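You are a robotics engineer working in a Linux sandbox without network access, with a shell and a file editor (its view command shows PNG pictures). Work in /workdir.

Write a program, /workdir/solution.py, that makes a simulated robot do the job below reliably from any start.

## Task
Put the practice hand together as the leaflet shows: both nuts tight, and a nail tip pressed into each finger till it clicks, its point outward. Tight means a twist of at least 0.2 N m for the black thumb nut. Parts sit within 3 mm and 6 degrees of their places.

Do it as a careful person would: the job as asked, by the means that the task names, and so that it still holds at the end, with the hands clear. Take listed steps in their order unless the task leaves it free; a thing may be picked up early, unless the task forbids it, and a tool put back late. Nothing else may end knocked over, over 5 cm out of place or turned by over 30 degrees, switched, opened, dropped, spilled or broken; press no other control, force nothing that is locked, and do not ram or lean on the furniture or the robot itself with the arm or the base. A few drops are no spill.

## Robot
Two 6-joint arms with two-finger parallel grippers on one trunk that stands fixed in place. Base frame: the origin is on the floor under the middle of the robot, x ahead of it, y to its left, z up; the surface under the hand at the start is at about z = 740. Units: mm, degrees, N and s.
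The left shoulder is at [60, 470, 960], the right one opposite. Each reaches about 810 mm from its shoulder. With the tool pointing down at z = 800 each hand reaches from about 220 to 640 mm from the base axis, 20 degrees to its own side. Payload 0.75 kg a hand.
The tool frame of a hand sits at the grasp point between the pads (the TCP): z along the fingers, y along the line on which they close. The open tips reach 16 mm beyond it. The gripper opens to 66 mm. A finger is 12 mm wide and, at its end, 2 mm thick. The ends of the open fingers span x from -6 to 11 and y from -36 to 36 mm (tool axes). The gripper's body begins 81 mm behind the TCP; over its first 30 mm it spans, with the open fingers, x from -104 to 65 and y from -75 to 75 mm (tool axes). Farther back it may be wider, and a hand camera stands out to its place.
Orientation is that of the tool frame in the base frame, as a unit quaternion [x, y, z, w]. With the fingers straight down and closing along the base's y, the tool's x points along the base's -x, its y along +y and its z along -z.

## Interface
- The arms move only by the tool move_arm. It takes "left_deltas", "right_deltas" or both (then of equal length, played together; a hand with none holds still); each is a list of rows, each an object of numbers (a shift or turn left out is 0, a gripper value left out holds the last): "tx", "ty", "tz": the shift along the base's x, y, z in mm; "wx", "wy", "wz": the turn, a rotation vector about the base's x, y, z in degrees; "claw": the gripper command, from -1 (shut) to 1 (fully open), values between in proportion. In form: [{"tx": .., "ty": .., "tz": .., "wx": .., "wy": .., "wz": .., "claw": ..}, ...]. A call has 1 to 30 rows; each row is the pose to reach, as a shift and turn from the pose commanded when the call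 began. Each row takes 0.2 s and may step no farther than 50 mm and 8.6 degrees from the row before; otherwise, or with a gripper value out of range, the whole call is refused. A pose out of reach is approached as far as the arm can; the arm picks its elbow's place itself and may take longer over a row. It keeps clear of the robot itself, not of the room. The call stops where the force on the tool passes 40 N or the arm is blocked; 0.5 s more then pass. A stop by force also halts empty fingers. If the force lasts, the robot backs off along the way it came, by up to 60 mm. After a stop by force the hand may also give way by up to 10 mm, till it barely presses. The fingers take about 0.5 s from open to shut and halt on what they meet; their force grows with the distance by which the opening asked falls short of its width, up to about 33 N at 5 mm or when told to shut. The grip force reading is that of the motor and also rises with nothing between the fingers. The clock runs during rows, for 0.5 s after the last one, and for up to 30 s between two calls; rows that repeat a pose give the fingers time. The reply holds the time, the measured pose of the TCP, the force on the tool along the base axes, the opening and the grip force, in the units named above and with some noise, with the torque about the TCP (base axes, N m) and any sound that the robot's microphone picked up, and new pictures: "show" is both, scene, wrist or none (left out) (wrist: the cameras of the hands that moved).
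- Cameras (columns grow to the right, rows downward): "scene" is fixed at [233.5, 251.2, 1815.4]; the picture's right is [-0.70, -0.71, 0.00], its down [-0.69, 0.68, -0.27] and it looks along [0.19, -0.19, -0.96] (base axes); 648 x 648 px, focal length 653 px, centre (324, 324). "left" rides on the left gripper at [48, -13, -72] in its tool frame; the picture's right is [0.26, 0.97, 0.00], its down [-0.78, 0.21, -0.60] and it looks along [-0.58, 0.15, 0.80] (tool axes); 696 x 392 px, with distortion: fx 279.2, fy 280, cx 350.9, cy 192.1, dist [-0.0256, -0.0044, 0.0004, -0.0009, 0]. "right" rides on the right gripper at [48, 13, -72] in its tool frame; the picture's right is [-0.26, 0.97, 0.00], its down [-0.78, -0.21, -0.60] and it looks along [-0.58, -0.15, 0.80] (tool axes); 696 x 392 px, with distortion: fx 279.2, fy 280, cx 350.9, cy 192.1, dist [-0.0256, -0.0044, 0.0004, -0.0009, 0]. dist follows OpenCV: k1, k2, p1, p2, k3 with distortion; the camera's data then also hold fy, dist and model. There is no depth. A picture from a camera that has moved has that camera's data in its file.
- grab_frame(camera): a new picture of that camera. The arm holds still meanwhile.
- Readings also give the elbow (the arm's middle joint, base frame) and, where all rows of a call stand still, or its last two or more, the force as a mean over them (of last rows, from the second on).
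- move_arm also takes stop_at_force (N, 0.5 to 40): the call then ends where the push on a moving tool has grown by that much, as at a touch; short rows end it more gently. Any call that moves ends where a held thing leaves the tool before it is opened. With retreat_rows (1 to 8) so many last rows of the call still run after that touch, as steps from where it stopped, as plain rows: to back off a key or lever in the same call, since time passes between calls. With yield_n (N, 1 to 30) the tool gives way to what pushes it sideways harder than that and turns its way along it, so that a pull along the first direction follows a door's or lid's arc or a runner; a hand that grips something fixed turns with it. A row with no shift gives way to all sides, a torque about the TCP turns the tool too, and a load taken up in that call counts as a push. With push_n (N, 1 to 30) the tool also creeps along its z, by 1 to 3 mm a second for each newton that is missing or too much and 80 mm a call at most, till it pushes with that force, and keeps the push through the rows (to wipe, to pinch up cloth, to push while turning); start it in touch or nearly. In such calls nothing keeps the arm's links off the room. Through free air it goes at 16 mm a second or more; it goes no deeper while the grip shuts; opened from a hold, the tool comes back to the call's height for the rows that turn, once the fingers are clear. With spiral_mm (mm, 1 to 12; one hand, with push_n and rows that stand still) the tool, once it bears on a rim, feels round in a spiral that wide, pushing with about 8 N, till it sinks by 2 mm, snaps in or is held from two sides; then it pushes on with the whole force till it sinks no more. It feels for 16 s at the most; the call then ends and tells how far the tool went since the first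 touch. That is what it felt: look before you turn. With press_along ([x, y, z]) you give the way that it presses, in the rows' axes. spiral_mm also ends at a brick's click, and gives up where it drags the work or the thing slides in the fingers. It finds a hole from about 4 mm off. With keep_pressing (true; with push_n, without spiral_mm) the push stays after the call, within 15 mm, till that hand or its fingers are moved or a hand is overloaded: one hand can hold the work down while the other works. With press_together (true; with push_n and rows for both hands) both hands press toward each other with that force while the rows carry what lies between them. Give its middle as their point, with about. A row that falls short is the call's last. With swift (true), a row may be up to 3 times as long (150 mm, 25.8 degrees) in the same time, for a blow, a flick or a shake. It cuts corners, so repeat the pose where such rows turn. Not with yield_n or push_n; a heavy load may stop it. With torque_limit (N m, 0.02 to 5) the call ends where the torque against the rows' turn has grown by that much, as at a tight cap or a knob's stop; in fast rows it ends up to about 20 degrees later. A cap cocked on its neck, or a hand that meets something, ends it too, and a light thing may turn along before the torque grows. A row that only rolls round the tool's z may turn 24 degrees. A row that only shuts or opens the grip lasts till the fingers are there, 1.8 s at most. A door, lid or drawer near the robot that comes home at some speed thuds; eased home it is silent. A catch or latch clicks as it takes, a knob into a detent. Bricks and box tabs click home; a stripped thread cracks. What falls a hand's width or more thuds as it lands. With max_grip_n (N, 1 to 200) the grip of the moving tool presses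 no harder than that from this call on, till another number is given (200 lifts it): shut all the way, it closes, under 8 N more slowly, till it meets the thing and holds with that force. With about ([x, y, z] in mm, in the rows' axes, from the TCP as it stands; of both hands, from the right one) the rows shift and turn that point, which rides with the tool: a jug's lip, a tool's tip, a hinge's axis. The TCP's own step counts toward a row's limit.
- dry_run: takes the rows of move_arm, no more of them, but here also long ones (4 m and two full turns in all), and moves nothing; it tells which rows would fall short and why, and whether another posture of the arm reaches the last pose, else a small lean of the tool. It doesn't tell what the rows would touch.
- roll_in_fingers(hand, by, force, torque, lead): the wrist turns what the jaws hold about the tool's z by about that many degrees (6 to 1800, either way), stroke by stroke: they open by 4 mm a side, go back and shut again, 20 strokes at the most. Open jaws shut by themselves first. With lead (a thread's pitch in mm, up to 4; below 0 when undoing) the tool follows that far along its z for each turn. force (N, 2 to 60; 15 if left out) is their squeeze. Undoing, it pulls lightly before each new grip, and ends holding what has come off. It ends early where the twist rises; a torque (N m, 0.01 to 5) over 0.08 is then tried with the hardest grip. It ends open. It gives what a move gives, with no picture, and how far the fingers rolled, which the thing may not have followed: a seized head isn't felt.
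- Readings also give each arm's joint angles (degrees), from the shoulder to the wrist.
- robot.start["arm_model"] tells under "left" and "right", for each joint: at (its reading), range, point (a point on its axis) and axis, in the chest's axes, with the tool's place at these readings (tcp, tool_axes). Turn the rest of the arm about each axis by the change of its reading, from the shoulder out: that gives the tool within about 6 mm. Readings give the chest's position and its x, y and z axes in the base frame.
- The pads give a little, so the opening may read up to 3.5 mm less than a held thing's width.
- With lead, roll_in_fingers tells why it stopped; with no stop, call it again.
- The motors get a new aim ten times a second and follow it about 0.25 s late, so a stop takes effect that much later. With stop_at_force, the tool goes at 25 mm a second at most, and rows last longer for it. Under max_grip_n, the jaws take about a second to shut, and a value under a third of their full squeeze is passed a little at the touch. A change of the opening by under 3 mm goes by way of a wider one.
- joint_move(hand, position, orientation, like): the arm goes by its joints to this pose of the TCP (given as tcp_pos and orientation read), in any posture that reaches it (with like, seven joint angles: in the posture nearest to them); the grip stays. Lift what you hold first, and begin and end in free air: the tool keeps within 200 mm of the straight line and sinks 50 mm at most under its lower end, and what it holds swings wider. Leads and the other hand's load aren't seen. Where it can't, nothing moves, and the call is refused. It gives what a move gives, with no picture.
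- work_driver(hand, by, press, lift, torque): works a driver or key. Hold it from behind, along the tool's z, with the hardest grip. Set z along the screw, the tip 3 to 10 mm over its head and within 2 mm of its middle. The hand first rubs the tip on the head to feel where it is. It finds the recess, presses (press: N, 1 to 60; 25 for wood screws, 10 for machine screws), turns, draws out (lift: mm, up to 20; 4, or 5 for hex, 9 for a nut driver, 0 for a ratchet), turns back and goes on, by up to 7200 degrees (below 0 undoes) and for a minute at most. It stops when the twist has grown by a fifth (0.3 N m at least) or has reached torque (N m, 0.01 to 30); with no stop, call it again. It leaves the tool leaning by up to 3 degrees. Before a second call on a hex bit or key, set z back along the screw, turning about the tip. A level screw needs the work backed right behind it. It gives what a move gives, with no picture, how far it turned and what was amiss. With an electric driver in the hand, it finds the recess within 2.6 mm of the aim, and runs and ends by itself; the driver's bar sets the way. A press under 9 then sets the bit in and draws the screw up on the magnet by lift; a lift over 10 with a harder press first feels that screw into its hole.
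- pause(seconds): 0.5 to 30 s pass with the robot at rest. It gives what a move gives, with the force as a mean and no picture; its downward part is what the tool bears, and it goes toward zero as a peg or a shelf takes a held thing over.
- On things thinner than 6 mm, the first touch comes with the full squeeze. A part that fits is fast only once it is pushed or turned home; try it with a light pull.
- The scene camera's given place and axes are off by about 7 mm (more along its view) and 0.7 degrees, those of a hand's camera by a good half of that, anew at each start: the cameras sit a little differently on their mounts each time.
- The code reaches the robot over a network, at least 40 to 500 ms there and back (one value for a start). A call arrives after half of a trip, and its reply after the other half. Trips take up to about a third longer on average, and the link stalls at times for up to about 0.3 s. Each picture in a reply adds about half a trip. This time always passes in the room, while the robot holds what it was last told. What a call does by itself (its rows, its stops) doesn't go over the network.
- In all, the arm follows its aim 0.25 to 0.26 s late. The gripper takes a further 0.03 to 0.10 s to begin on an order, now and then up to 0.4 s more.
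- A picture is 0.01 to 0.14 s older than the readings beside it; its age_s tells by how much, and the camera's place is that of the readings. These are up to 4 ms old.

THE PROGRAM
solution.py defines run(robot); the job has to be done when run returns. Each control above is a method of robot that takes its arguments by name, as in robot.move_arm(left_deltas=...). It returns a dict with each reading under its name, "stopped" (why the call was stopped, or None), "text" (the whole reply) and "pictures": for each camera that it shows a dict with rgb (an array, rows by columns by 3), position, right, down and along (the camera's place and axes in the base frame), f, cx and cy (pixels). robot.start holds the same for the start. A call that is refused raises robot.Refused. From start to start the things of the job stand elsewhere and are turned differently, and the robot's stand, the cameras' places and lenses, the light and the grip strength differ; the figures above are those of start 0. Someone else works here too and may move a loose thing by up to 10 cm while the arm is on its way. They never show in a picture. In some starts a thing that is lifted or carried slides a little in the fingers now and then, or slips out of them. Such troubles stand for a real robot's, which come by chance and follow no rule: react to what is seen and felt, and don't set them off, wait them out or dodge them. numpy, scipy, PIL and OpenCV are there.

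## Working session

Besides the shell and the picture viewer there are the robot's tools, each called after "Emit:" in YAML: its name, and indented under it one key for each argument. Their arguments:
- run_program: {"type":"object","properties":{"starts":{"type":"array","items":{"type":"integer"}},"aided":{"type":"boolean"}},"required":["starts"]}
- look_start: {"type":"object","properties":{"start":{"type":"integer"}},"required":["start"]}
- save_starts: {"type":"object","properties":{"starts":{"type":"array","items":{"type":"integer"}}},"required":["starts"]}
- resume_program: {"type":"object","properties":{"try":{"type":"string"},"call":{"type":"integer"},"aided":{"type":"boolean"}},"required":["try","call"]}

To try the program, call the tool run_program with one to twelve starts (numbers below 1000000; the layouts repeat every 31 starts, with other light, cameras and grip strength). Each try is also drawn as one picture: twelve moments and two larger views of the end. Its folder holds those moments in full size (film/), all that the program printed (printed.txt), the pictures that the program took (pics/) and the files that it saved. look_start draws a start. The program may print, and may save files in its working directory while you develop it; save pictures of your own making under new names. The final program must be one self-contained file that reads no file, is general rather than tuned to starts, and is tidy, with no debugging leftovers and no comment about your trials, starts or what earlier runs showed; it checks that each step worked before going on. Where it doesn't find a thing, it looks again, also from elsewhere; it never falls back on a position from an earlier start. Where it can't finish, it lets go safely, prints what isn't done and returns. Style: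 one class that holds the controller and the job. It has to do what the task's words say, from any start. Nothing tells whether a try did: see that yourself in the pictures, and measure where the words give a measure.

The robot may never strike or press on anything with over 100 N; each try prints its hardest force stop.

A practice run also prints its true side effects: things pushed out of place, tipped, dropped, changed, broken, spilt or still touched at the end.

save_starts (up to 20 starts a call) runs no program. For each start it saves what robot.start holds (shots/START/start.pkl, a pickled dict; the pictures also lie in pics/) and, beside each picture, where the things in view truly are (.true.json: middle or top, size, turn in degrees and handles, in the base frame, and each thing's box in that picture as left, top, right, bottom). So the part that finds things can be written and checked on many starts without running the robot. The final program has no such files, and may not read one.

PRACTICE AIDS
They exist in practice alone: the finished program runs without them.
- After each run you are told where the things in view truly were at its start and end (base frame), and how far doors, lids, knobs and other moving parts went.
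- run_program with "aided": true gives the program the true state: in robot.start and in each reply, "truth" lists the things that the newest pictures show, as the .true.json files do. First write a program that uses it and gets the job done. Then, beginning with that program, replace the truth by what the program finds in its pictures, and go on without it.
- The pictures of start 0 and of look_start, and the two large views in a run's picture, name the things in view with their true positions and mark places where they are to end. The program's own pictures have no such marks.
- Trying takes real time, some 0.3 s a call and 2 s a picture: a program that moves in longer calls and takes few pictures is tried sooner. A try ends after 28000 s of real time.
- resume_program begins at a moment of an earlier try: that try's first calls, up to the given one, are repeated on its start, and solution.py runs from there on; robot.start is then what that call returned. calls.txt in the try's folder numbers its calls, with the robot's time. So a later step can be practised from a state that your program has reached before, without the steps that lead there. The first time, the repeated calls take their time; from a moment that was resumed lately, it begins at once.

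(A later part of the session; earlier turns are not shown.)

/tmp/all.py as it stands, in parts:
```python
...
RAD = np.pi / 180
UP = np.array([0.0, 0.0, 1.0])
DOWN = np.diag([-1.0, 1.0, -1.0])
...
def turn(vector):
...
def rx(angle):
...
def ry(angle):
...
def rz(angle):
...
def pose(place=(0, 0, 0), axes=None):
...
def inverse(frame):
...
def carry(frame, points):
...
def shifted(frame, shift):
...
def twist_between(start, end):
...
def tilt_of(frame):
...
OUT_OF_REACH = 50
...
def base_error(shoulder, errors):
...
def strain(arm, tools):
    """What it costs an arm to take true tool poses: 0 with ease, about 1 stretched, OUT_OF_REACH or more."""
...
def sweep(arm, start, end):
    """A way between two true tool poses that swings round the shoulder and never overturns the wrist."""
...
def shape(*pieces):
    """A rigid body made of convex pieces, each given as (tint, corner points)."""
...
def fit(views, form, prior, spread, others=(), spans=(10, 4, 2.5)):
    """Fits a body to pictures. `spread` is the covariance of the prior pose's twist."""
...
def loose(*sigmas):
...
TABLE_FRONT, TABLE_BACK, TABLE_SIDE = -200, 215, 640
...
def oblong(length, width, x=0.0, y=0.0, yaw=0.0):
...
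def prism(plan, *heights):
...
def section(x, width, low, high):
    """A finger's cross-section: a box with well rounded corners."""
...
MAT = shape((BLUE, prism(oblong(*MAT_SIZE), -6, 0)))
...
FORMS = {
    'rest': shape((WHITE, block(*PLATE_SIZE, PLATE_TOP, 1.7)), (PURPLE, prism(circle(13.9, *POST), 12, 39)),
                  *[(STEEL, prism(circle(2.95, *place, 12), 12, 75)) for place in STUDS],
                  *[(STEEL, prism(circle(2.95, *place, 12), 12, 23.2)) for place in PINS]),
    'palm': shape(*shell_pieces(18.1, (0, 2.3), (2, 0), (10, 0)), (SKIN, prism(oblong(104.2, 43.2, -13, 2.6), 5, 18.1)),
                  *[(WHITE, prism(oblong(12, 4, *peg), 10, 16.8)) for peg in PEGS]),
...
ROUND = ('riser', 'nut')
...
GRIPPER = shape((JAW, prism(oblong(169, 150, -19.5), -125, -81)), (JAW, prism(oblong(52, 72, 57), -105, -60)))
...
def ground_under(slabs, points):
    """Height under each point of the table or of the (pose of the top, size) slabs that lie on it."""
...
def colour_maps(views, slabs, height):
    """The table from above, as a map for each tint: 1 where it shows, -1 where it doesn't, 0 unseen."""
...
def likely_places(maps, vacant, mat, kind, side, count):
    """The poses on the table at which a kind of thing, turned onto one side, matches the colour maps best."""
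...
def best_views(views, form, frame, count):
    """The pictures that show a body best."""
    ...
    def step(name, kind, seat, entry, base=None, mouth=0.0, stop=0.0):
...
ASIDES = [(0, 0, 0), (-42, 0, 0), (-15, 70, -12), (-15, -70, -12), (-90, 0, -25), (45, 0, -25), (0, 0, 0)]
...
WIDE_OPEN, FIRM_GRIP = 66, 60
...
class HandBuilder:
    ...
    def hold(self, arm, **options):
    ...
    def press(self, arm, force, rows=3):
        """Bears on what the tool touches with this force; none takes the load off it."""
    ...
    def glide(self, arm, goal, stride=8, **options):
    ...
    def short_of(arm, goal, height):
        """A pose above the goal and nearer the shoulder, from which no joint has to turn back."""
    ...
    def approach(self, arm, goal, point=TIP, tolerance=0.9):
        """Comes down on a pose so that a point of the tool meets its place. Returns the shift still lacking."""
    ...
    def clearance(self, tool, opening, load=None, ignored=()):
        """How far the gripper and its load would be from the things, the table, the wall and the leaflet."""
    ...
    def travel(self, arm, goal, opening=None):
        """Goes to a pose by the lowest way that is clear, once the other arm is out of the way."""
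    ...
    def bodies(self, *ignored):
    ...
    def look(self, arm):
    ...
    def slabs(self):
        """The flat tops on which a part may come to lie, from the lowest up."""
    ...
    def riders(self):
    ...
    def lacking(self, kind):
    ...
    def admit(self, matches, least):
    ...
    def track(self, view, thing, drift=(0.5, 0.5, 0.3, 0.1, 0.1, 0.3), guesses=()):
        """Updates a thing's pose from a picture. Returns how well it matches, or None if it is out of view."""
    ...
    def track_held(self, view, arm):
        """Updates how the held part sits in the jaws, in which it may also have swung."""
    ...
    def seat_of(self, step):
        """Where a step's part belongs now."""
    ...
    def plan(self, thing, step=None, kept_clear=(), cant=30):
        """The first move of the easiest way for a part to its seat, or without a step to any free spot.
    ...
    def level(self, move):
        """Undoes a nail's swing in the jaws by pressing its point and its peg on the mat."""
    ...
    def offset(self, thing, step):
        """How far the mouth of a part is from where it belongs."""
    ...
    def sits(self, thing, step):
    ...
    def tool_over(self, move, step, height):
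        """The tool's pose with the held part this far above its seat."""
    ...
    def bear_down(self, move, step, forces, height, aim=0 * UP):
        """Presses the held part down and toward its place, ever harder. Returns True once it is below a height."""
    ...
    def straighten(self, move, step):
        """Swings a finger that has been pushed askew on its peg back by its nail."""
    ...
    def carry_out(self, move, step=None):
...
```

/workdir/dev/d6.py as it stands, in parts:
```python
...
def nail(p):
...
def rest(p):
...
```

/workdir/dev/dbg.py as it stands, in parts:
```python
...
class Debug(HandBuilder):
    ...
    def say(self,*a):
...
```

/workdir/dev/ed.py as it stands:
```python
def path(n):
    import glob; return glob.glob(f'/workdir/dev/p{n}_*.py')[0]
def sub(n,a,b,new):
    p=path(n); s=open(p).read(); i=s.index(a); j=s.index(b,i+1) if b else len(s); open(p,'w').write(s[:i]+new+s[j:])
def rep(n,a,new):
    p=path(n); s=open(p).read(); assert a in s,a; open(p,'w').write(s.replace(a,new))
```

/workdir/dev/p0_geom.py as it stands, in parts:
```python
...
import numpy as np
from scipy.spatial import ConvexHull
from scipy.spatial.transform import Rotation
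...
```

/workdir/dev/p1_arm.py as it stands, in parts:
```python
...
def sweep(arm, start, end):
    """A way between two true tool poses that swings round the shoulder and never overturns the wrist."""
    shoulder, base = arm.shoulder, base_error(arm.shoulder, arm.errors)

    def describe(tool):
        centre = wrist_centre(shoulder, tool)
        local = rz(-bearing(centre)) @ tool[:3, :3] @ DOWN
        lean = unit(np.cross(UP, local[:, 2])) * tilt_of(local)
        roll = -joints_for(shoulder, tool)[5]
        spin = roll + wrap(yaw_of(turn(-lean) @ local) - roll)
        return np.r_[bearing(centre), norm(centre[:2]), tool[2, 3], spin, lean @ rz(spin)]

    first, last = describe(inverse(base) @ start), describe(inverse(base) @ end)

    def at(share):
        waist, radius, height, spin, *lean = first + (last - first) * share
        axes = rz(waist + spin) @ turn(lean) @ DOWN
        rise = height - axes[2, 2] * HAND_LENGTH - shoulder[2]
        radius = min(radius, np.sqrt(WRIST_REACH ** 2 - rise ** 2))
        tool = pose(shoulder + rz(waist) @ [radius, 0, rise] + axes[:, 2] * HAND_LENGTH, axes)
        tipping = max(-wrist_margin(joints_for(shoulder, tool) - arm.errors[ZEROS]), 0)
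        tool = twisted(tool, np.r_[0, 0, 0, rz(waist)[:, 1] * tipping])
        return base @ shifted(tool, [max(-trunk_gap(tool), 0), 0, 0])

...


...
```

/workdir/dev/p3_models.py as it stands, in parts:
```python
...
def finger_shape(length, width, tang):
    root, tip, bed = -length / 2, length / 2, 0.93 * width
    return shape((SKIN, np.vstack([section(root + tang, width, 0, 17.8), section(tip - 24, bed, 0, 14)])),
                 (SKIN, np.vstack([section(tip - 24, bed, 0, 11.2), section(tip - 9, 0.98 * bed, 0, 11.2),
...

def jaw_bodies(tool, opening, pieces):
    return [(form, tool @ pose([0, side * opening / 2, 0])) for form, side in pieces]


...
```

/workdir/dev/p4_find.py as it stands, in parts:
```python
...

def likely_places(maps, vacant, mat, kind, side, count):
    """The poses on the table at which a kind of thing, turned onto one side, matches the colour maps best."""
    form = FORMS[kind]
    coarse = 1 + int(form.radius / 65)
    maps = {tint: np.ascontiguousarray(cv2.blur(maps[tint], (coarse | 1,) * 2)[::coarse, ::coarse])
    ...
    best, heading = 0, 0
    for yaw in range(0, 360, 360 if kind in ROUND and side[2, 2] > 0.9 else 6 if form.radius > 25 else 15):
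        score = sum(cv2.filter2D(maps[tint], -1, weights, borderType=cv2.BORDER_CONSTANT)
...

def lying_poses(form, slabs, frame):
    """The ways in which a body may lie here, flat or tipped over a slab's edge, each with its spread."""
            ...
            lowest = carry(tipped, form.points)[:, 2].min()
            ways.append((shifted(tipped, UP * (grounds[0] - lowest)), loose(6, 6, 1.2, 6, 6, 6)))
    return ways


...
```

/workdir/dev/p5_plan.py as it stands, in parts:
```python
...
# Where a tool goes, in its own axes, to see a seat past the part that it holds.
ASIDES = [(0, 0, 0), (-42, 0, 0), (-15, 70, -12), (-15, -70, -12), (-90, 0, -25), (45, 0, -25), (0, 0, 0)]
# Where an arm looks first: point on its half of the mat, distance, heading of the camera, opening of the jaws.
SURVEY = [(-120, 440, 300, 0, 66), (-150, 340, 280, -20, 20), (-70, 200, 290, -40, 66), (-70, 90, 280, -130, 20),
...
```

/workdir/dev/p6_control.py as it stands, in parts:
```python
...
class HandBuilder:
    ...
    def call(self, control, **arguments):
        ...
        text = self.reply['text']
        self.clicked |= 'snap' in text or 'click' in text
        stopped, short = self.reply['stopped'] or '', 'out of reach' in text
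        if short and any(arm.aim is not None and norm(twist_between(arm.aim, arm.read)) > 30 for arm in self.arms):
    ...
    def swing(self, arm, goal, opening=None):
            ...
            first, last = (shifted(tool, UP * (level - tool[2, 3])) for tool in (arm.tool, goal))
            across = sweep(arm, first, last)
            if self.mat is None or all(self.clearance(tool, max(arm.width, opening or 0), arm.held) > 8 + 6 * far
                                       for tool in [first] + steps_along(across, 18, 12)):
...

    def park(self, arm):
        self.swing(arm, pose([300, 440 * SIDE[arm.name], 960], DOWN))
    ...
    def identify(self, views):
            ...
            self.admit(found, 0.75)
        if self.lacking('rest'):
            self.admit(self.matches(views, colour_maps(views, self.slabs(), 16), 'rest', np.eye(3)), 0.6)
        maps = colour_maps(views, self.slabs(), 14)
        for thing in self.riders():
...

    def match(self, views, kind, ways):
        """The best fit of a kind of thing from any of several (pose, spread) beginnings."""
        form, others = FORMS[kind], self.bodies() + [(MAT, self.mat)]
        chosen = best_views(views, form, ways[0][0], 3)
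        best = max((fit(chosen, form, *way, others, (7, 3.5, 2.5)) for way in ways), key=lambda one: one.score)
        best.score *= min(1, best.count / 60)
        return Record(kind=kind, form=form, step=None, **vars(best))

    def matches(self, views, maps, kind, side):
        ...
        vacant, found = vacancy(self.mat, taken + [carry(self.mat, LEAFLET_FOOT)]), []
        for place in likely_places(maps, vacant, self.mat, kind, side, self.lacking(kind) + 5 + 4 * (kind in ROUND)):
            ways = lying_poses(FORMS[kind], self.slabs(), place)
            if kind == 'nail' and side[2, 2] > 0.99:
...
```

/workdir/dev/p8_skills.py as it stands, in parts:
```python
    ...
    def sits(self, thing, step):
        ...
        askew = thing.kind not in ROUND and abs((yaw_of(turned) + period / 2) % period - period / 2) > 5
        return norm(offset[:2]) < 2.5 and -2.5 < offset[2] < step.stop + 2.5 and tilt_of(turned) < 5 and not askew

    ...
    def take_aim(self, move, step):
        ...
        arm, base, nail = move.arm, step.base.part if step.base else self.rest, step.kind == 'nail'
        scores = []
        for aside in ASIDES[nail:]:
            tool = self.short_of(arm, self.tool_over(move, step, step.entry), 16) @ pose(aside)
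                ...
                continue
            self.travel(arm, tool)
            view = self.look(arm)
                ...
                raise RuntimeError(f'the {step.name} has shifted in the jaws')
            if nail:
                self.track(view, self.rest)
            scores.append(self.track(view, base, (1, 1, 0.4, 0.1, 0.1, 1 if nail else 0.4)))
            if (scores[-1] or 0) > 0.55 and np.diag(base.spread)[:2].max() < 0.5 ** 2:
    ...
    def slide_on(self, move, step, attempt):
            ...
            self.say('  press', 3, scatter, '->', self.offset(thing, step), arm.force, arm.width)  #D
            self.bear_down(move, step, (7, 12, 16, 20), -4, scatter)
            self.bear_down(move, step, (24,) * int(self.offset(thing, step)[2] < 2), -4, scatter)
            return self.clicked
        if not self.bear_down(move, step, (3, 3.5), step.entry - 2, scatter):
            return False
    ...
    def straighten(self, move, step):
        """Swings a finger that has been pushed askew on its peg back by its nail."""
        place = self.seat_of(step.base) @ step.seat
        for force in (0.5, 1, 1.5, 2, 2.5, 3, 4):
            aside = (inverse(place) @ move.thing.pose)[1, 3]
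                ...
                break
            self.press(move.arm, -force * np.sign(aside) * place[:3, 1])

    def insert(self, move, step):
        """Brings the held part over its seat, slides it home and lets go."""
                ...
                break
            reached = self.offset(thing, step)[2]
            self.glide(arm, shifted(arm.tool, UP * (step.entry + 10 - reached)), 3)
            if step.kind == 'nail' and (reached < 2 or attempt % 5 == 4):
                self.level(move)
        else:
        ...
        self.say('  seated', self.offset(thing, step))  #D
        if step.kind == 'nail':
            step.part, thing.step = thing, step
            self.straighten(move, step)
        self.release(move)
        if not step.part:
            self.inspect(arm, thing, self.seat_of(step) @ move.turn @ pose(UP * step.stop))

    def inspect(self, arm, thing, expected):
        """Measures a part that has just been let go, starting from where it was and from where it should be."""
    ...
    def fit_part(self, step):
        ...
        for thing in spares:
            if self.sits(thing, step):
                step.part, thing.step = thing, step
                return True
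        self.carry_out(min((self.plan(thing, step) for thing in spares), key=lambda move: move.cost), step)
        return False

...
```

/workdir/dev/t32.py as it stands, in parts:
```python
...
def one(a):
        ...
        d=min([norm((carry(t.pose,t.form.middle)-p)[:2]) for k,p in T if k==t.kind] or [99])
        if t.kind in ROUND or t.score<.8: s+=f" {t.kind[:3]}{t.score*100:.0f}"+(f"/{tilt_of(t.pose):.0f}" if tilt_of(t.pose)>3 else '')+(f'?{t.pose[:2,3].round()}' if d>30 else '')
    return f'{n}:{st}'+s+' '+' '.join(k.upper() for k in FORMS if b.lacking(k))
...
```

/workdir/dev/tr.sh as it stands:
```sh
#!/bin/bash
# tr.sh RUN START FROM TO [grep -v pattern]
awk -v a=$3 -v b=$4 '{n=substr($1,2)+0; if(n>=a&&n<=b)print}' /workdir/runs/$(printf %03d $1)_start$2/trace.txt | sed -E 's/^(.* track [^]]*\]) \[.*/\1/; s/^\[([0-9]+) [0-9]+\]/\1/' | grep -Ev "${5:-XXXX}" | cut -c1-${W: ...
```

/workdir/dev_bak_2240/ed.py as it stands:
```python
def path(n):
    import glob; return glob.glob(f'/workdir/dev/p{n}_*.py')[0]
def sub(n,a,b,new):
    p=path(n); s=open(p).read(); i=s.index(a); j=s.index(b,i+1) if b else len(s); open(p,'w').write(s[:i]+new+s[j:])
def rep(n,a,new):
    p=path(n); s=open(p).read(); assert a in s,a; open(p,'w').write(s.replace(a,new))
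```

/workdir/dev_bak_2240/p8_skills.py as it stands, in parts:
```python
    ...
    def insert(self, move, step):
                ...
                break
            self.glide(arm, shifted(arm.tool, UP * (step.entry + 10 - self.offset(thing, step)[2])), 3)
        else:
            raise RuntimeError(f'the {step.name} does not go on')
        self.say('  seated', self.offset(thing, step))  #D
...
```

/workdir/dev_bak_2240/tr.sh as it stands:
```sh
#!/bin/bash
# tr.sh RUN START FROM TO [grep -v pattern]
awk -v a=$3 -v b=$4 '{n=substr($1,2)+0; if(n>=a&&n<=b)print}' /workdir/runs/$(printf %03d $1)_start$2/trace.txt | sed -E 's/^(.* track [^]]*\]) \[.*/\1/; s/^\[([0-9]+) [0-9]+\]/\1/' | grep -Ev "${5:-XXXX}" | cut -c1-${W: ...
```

```bash
cd /workdir/dev; python3 - <<'EOF'
from ed import *
rep(0,"from scipy.spatial import ConvexHull","from scipy.optimize import linprog\nfrom scipy.spatial import ConvexHull")
rep(4,"def lying_poses(",'''def settled(form, slabs, frame):
    """The pose near a given one in which a body lies as low as the ground lets it."""
    points = carry(frame, form.samples)
    centre = (points.mean(axis=0) + carry(frame, form.middle)) / 2
    rise, *slope = linprog([1, 0, 0], -np.c_[np.ones(len(points)), (points - centre)[:, :2]],
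                           points[:, 2] - ground_under(slabs, points), bounds=[(None, None)] + [(-0.5, 0.5)] * 2).x
    return pose(centre + rise * UP, turn(np.cross([*slope, 0], UP) / RAD)) @ shifted(frame, -centre)


def lying_poses(''')
rep(4,"""loose(6, 6, 1.2, 6, 6, 6)))
    return ways
""","""loose(6, 6, 1.2, 6, 6, 6)))
    return ways + [(settled(form, slabs, frame), loose(6, 6, 1.2, 6, 6, 6))]
""")
rep(4,'''def likely_places(maps, vacant, mat, kind, side, count):
    """The poses on the table at which a kind of thing, turned onto one side, matches the colour maps best."""
    form = FORMS[kind]
''','''def likely_places(maps, vacant, mat, form, side, count):
    """The poses on the table at which a body, turned onto one side, matches the colour maps best."""
    round_outline = any(form is FORMS[kind] for kind in ROUND) and abs(side[2, 2]) > 0.9
''')
rep(4,"360 if kind in ROUND and side[2, 2] > 0.9 else","360 if round_outline else")
rep(6,"""        for place in likely_places(maps, vacant, self.mat, kind, side, self.lacking(kind) + 5 + 4 * (kind in ROUND)):
""","""        count = self.lacking(kind) + 5 + 4 * (kind in ROUND)
        for place in likely_places(maps, vacant, self.mat, self.guise(kind), side, count):
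""")
rep(6,'''        form, others = FORMS[kind], self.bodies() + [(MAT, self.mat)]
        chosen = best_views(views, form, ways[0][0], 3)
        best = max((fit(chosen, form, *way, others, (7, 3.5, 2.5)) for way in ways), key=lambda one: one.score)
        best.score *= min(1, best.count / 60)
        return Record(kind=kind, form=form, step=None, **vars(best))
''','''        form, others = self.guise(kind), self.bodies(*self.riders() * (kind == 'rest')) + [(MAT, self.mat)]
        chosen, spans = best_views(views, form, ways[0][0], 3), (16, 7, 3.5, 2.5)[kind != 'rest':]
        best = max((fit(chosen, form, *way, others, spans) for way in ways), key=lambda one: one.score)
        best.score *= min(1, best.count / 60) * (1 if tilt_of(best.pose) < 55 or kind == 'nail' else 0.92)
        return Record(kind=kind, form=FORMS[kind], step=None, **vars(best))
''')
rep(6,"    def match(self, views",'''    def guise(self, kind):
        """What a kind of thing looks like by now: the rest has the seated parts on it."""
        if kind != 'rest' or not self.riders():
            return FORMS[kind]
        return shape(*[(tint, carry(inverse(self.rest.pose) @ thing.pose, points))
                       for thing in [self.rest] + self.riders() for tint, points in thing.form.pieces])

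    def match(self, views''')
rep(6,"colour_maps(views, self.slabs(), 16), 'rest', np.eye(3)), 0.6)","maps, 'rest', rx(0)), 0.6)")
rep(6,"        if self.lacking('rest'):\n            self.admit(","        if self.lacking('rest'):\n            maps = colour_maps(views, self.slabs(), min(16 + 3 * len(self.riders()), 35))\n            self.admit(")
rep(3,"section(tip - 24, bed, 0, 14)])),","section(tip - 25, bed, 0, 14),\n                                   section(tip - 22.5, bed, 0, 11.2)])),")
# wall guard
rep(6,"""            across = sweep(arm, first, last)
""","""            across = self.off_the_wall(sweep(arm, first, last))
""")
rep(6,"    def park(self, arm):",'''    def off_the_wall(self, way):
        """Bends a way so that the tool keeps clear of the wall beside the table."""
        def at(share):
            tool = way(share)
            across = carry(inverse(self.mat) @ tool, GRIPPER_HULL)[:, 1].min()
            return shifted(tool, self.mat[:3, 1] * max(15 - TABLE_SIDE - across, 0))

        return way if self.mat is None else at

    def park(self, arm):''')
rep(3,"\n\ndef jaw_bodies","GRIPPER_HULL = np.vstack([GRIPPER.points, prism(oblong(40, 80), 20)])\n\n\ndef jaw_bodies")
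rep(1,'''    """A way between two true tool poses that swings round the shoulder and never overturns the wrist."""
    shoulder, base = arm.shoulder, base_error(arm.shoulder, arm.errors)
''','''    """A way between two true tool poses that swings round the shoulder and never overturns the wrist.

    The lean of a loaded tool turns along with it, which keeps the load level.
    """
    shoulder, base, loaded = arm.shoulder, base_error(arm.shoulder, arm.errors), bool(arm.held)
''')
rep(1,"spin, lean @ rz(spin)]","spin, lean @ rz(spin * loaded)]")
rep(1,"axes = rz(waist + spin) @ turn(lean) @ DOWN","axes = rz(waist) @ turn(rz(spin * loaded) @ lean) @ rz(spin) @ DOWN")
# nails
rep(6,"        self.clicked |= 'snap' in text or 'click' in text\n","        self.clicked = (self.clicked or 'snap' in text or 'click' in text) and 'pop' not in text\n")
rep(5,"""ASIDES = [(0, 0, 0), (-42, 0, 0), (-15, 70, -12), (-15, -70, -12), (-90, 0, -25), (45, 0, -25), (0, 0, 0)]
""","""ASIDES = [pose(shift) for shift in ((-42, 0, 0), (-15, 70, -12), (-15, -70, -12), (-90, 0, -25), (45, 0, -25))]
NAIL_ASIDES = [pose((-26, 0, -height), ry(-pitch)) for height in (20, 30) for pitch in (0, 8, 14)]
""")
sub(8,"        scores = []\n","            self.travel(arm, tool)",'''        entry, scores = self.tool_over(move, step, step.entry), []
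        hover = self.short_of(arm, entry, 16)
        asides = [entry @ aside for aside in NAIL_ASIDES] if nail else [hover @ aside for aside in ASIDES]
        for tool in [hover] * (not nail) + asides + [hover]:
            if tool is not hover and (strain(arm, tool) > 5 or self.clearance(tool, arm.width, arm.held) < 5):
                continue
''')
rep(8,"""            if nail:
                self.track(view, self.rest)
""","")
sub(8,"            self.bear_down(move, step, (7, 12, 16, 20), -4","        if not self.bear_down(move, step, (3, 3.5)",'''            self.bear_down(move, step, (7, 12, 16, 20, 24, 28), -4, scatter)
            if self.offset(thing, step)[2] < 2 and not self.clicked:
                self.track_held(self.look(arm), arm)
                return self.clicked or tilt_of(thing.pose) < 10
            return self.clicked
''')
rep(8,"""            reached = self.offset(thing, step)[2]
            self.glide(arm, shifted(arm.tool, UP * (step.entry + 10 - reached)), 3)
            if step.kind == 'nail' and (reached < 2 or attempt % 5 == 4):
""","""            self.glide(arm, shifted(arm.tool, UP * (step.entry + 10 - self.offset(thing, step)[2])), 3)
            if step.kind == 'nail' and (tilt_of(thing.local @ move.grip) > 10 or attempt == 6):
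""")
rep(8,"""        if step.kind == 'nail':
            step.part, thing.step = thing, step
            self.straighten(move, step)
""","""        if step.kind == 'nail':
            self.straighten(move, step)
            if self.clicked:
                step.part, thing.step = thing, step
""")
rep(8,"    def inspect(self",'''    def push_home(self, nail, step):
        """Presses on a nail that stands in its socket. Returns True if it clicks."""
        move = self.plan(nail, step)
        if move.cost >= OUT_OF_REACH:
            return False
        arm, goal = move.arm, nail.pose @ pose(UP * 6) @ move.grip
        self.travel(arm, self.short_of(arm, goal, 16), 5)
        self.approach(arm, goal)
        for force in (3, 8, 14, 20, 25, 30):
            if not self.clicked:
                self.press(arm, -force * UP)
                self.say('  push', force, twist_between(goal, arm.tool)[:3], arm.force)  #D
        self.press(arm, 0 * UP, 1)
        self.glide(arm, shifted(arm.tool, UP * 30), 5)
        self.hold(arm, opening=WIDE_OPEN)
        self.inspect(arm, nail, self.seat_of(step))
        return self.clicked

    def inspect(self''')
rep(8,"""            if self.sits(thing, step):
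                step.part""","""            if self.sits(thing, step) and (step.kind != 'nail' or self.clicked or self.push_home(thing, step)):
                step.part""")
rep(8,"""        self.carry_out(min((self.plan(thing, step) for thing in spares), key=lambda move: move.cost), step)
""","""        # What lies on top of the work is taken first.
        moves = [self.plan(thing, step) for thing in spares]
        self.carry_out(min(moves, key=lambda move: move.cost - move.thing.pose[2, 3] / 10), step)
""")
rep(8,"tilt_of(turned) < 5 and not askew","tilt_of(turned) < 5 and not askew")
rep(8,"""        place = self.seat_of(step.base) @ step.seat
""","""        place, before = self.seat_of(step.base) @ step.seat, move.thing.pose
""")
rep(8,"""            self.press(move.arm, -force * np.sign(aside) * place[:3, 1])
""","""            self.press(move.arm, -force * np.sign(aside) * place[:3, 1])
        step.base.part.pose = move.thing.pose @ inverse(before) @ step.base.part.pose
""")
EOF
sed -i "s/if t.kind in ROUND or t.score<.8:/if t.score<.8 or d>30 or tilt_of(t.pose)>15:/" t32.py
grep -h askew ../runs/029_*/trace.txt | awk '{printf "%s ",$NF}'; echo; grep -A6 "seated" ../runs/029_start53/trace.txt | grep askew | tr '\n' ' '
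W=150 bash tr.sh 29 42 672 790 'approach|press|track rest' | head -40
```

```text
0.2 0.3 -1.8 -8.1 -8.5 -8.4 -8.2 -6.7 -5.5 -4.5 1.8 -0.1 -3.2 -3.3 -2.3 -1.4 -3.0 -3.1 -3.3 -1.4 -2.8 -0.6 0.1 -3.0 -2.9 -2.9 -2.7 -2.0 -0.4 -7.2 -7.4 -7.3 -7.1 -5.6 -4.1 -2.8 0.7 2.4 -4.1 -3.9 -3.7 -3.6 -1.5 -7.3 -6.9 -6.2 -2.2 0.1 1.6 1.7 -2.8 -7.2 -6.9 -6.8 -5.9 -4.6 -4.0 -3.4 -3.1 -2.2 -0.5 0.7 -1.4 -1.2 -5.3 -5.7 -5.6 -5.5 -4.3 -3.7 -3.2 -2.8 -2.6 -2.3 -8.6 -8.2 -8.1 -3.4 -0.8 -5.3 -4.3 -4.1 -2.3 -1.7 -1.2 -0.5 -0.1 2.0 -4.3 -3.9 -3.7 -3.7 -3.5 -3.0 -2.3 0.0 1.1 0.5 -0.6 -6.3 -6.1 -6.1 -5.9 -4.9 -3.5 -2.7 -1.6 0.5 -0.7 0.8 -1.3 -0.9 1.2 2.5 0.4 -4.6 -5.0 -4.5 -4.5 -4.1 -3.7 -3.4 -1.1 
[728 1243] askew -2.6 [754 1278] askew -2.3 [777 1310] askew -8.6 [778 1312] askew -8.2 [779 1313] askew -8.1 [780 1314] askew -3.4 [781 1315] askew -0.8 [803 1347] askew -5.3 [804 1348] askew -4.3 [805 1350] askew -4.1 [806 1351] askew -2.3 [807 1352] askew -1.7 [808 1353] askew -1.2 [922 1505] askew -0.5 672 TEXT heard: thud
672 TROUBLE the nail slipped out of the jaws
681 found nail 0.99 [360.3 -86.9 752.6 54.8 28.5]
681 MOVE nail of the ring finger 0.9 right [0.8 0. 0.5] [0. 0. 180.] [355.2 -25.8 796.9 -110.4 0.9] 
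684 track nail 1.0 80 [0.56 -0. -0.56 -0.13 0.45 0.69]
690 closed 12.4 33.2 [-1.01 -0.05 0.05 0.05 0.03 -0.38]
693 track nail 0.91 76 [-0.04 0.38 0.03 0.99 -0.5 0.6]
693 track medium finger 0.86 100 [-3.04 1.62 -0.42 0.13 -0.12 -4.3]
699 enter [-0.51 0.11 6.93] [-4.2 -7.5 0.5]
703 TEXT heard: snap
703 seated [-0.26 -0.03 -0.5]
703 askew -7.2
704 askew -7.4
705 askew -7.3
706 askew -7.1
707 askew -5.6
708 askew -4.1
709 askew -2.8
714 MOVE nail of the little finger 1.2 right [0.8 0. 0.5] [16. -0. 179.] [390. -26. 795.4 -99.9 0.3] 
716 track nail 0.96 87 [-0.23 -0.2 -1.2 0.12 -2.03 -2.7]
721 closed 9.2 32.8 [-1.98 -0.08 0.2 0.14 0.25 0.14]
725 track nail 0.94 54 [2.18 1.61 -2.26 45.12 -11.03 4.65]
725 TROUBLE the nail of the little finger has shifted in the jaws
727 track nail 0.9 52 [0.06 0.1 -0.05 -0.19 -0.64 0.37]
733 track nail 0.5 91 [1.84 0.13 -0.04 -0.24 0.03 1.99]
733 TROUBLE the nail does not lie as it was put down
743 found nail 0.97 [513.6 -50. 749.4 -91.1 17.6]
743 MOVE nail of the little finger 1.4 right [0.8 0. 0.5] [0. 0. 180.] [390. -26. 795.4 -99.9 0.3] 
745 track nail 0.6 66 [-0.65 -1.31 -0.69 -1. -0.43 0.15]
753 closed 12.6 33.2 [-2.5 -0.56 0.23 -0.5 0.59 -0.12]
756 track nail 0.83 62 [1.11 3.78 -4.34 -13.23 1.96 0.57]
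756 track short finger 0.93 116 [0.6 0.44 -0.05 0.1 -0.14 -0.18]
761 enter [0.07 0.74 5.26] [-3.3 -5.3 1.4]
770 track nail 0.79 63 [0.08 0.06 -0.1 -0.21 0.09 -0.4]
772 level 4 [-2.39 -1.8 -5.26 -0.67 0.45 0.25] 12.6
773 level 7 [-2.41 -1.91 -5.47 -0.83 0.47 0.31] 12.6
774 level 9 [-2.44 -1.99 -5.46 -1.04 0.68 0.31] 12.6
777 track nail 0.78 50 [0.13 0.85 0.61 59.42 -17.65 7.83]
777 TROUBLE the nail of the little finger has shifted in the jaws
779 track nail 0.99 52 [-0.08 0.07 -0.17 -0.85 -0.07 -0.17]
```

```bash
cd /workdir; ls dev; wc -l dev/p*.py
```

```text
L.py
R.py
V.py
ba.py
ba8.pkl
base0.py
c1.py
c2.py
c3.py
c4.py
c5.py
c6.py
d1.py
d10.py
d11.py
d2.py
d3.py
d4.py
d5.py
d6.py
d7.py
d8.py
d9.py
dbg.py
e1.py
e10.py
e11.py
e12.py
e13.py
e14.py
e15.py
e16.py
e17.py
e2.py
e3.py
e4.py
e5.py
e6.py
e7.py
e8.py
e9.py
ed.py
jt.py
mk.sh
mont.py
p0_geom.py
p1_arm.py
p2_vision.py
p3_models.py
p4_find.py
p5_plan.py
p6_control.py
p7_choose.py
p8_skills.py
ps.py
res.py
sh.py
sl.py
sm.py
st.py
t1.py
t10.py
t11.py
t12.py
t13.py
t14.py
t15.py
t16.py
t17.py
t18.py
t19.py
t2.py
t20.py
t21.py
t22.py
t23.py
t24.py
t25.py
t26.py
t27.py
t28.py
t29.py
t3.py
t30.py
t31.py
t32.py
t33.py
t34.py
t35.py
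t36.py
t37.py
t38.py
t4.py
t5.py
t6.py
t7.py
t8.py
t9.py
tb.sh
tr.sh
vs.pkl
vs8.pkl
vs_pose.pkl
   109 dev/p0_geom.py
   192 dev/p1_arm.py
   256 dev/p2_vision.py
   125 dev/p3_models.py
   261 dev/p4_find.py
   134 dev/p5_plan.py
   435 dev/p6_control.py
   140 dev/p7_choose.py
   433 dev/p8_skills.py
     8 dev/ps.py
  2093 total
```

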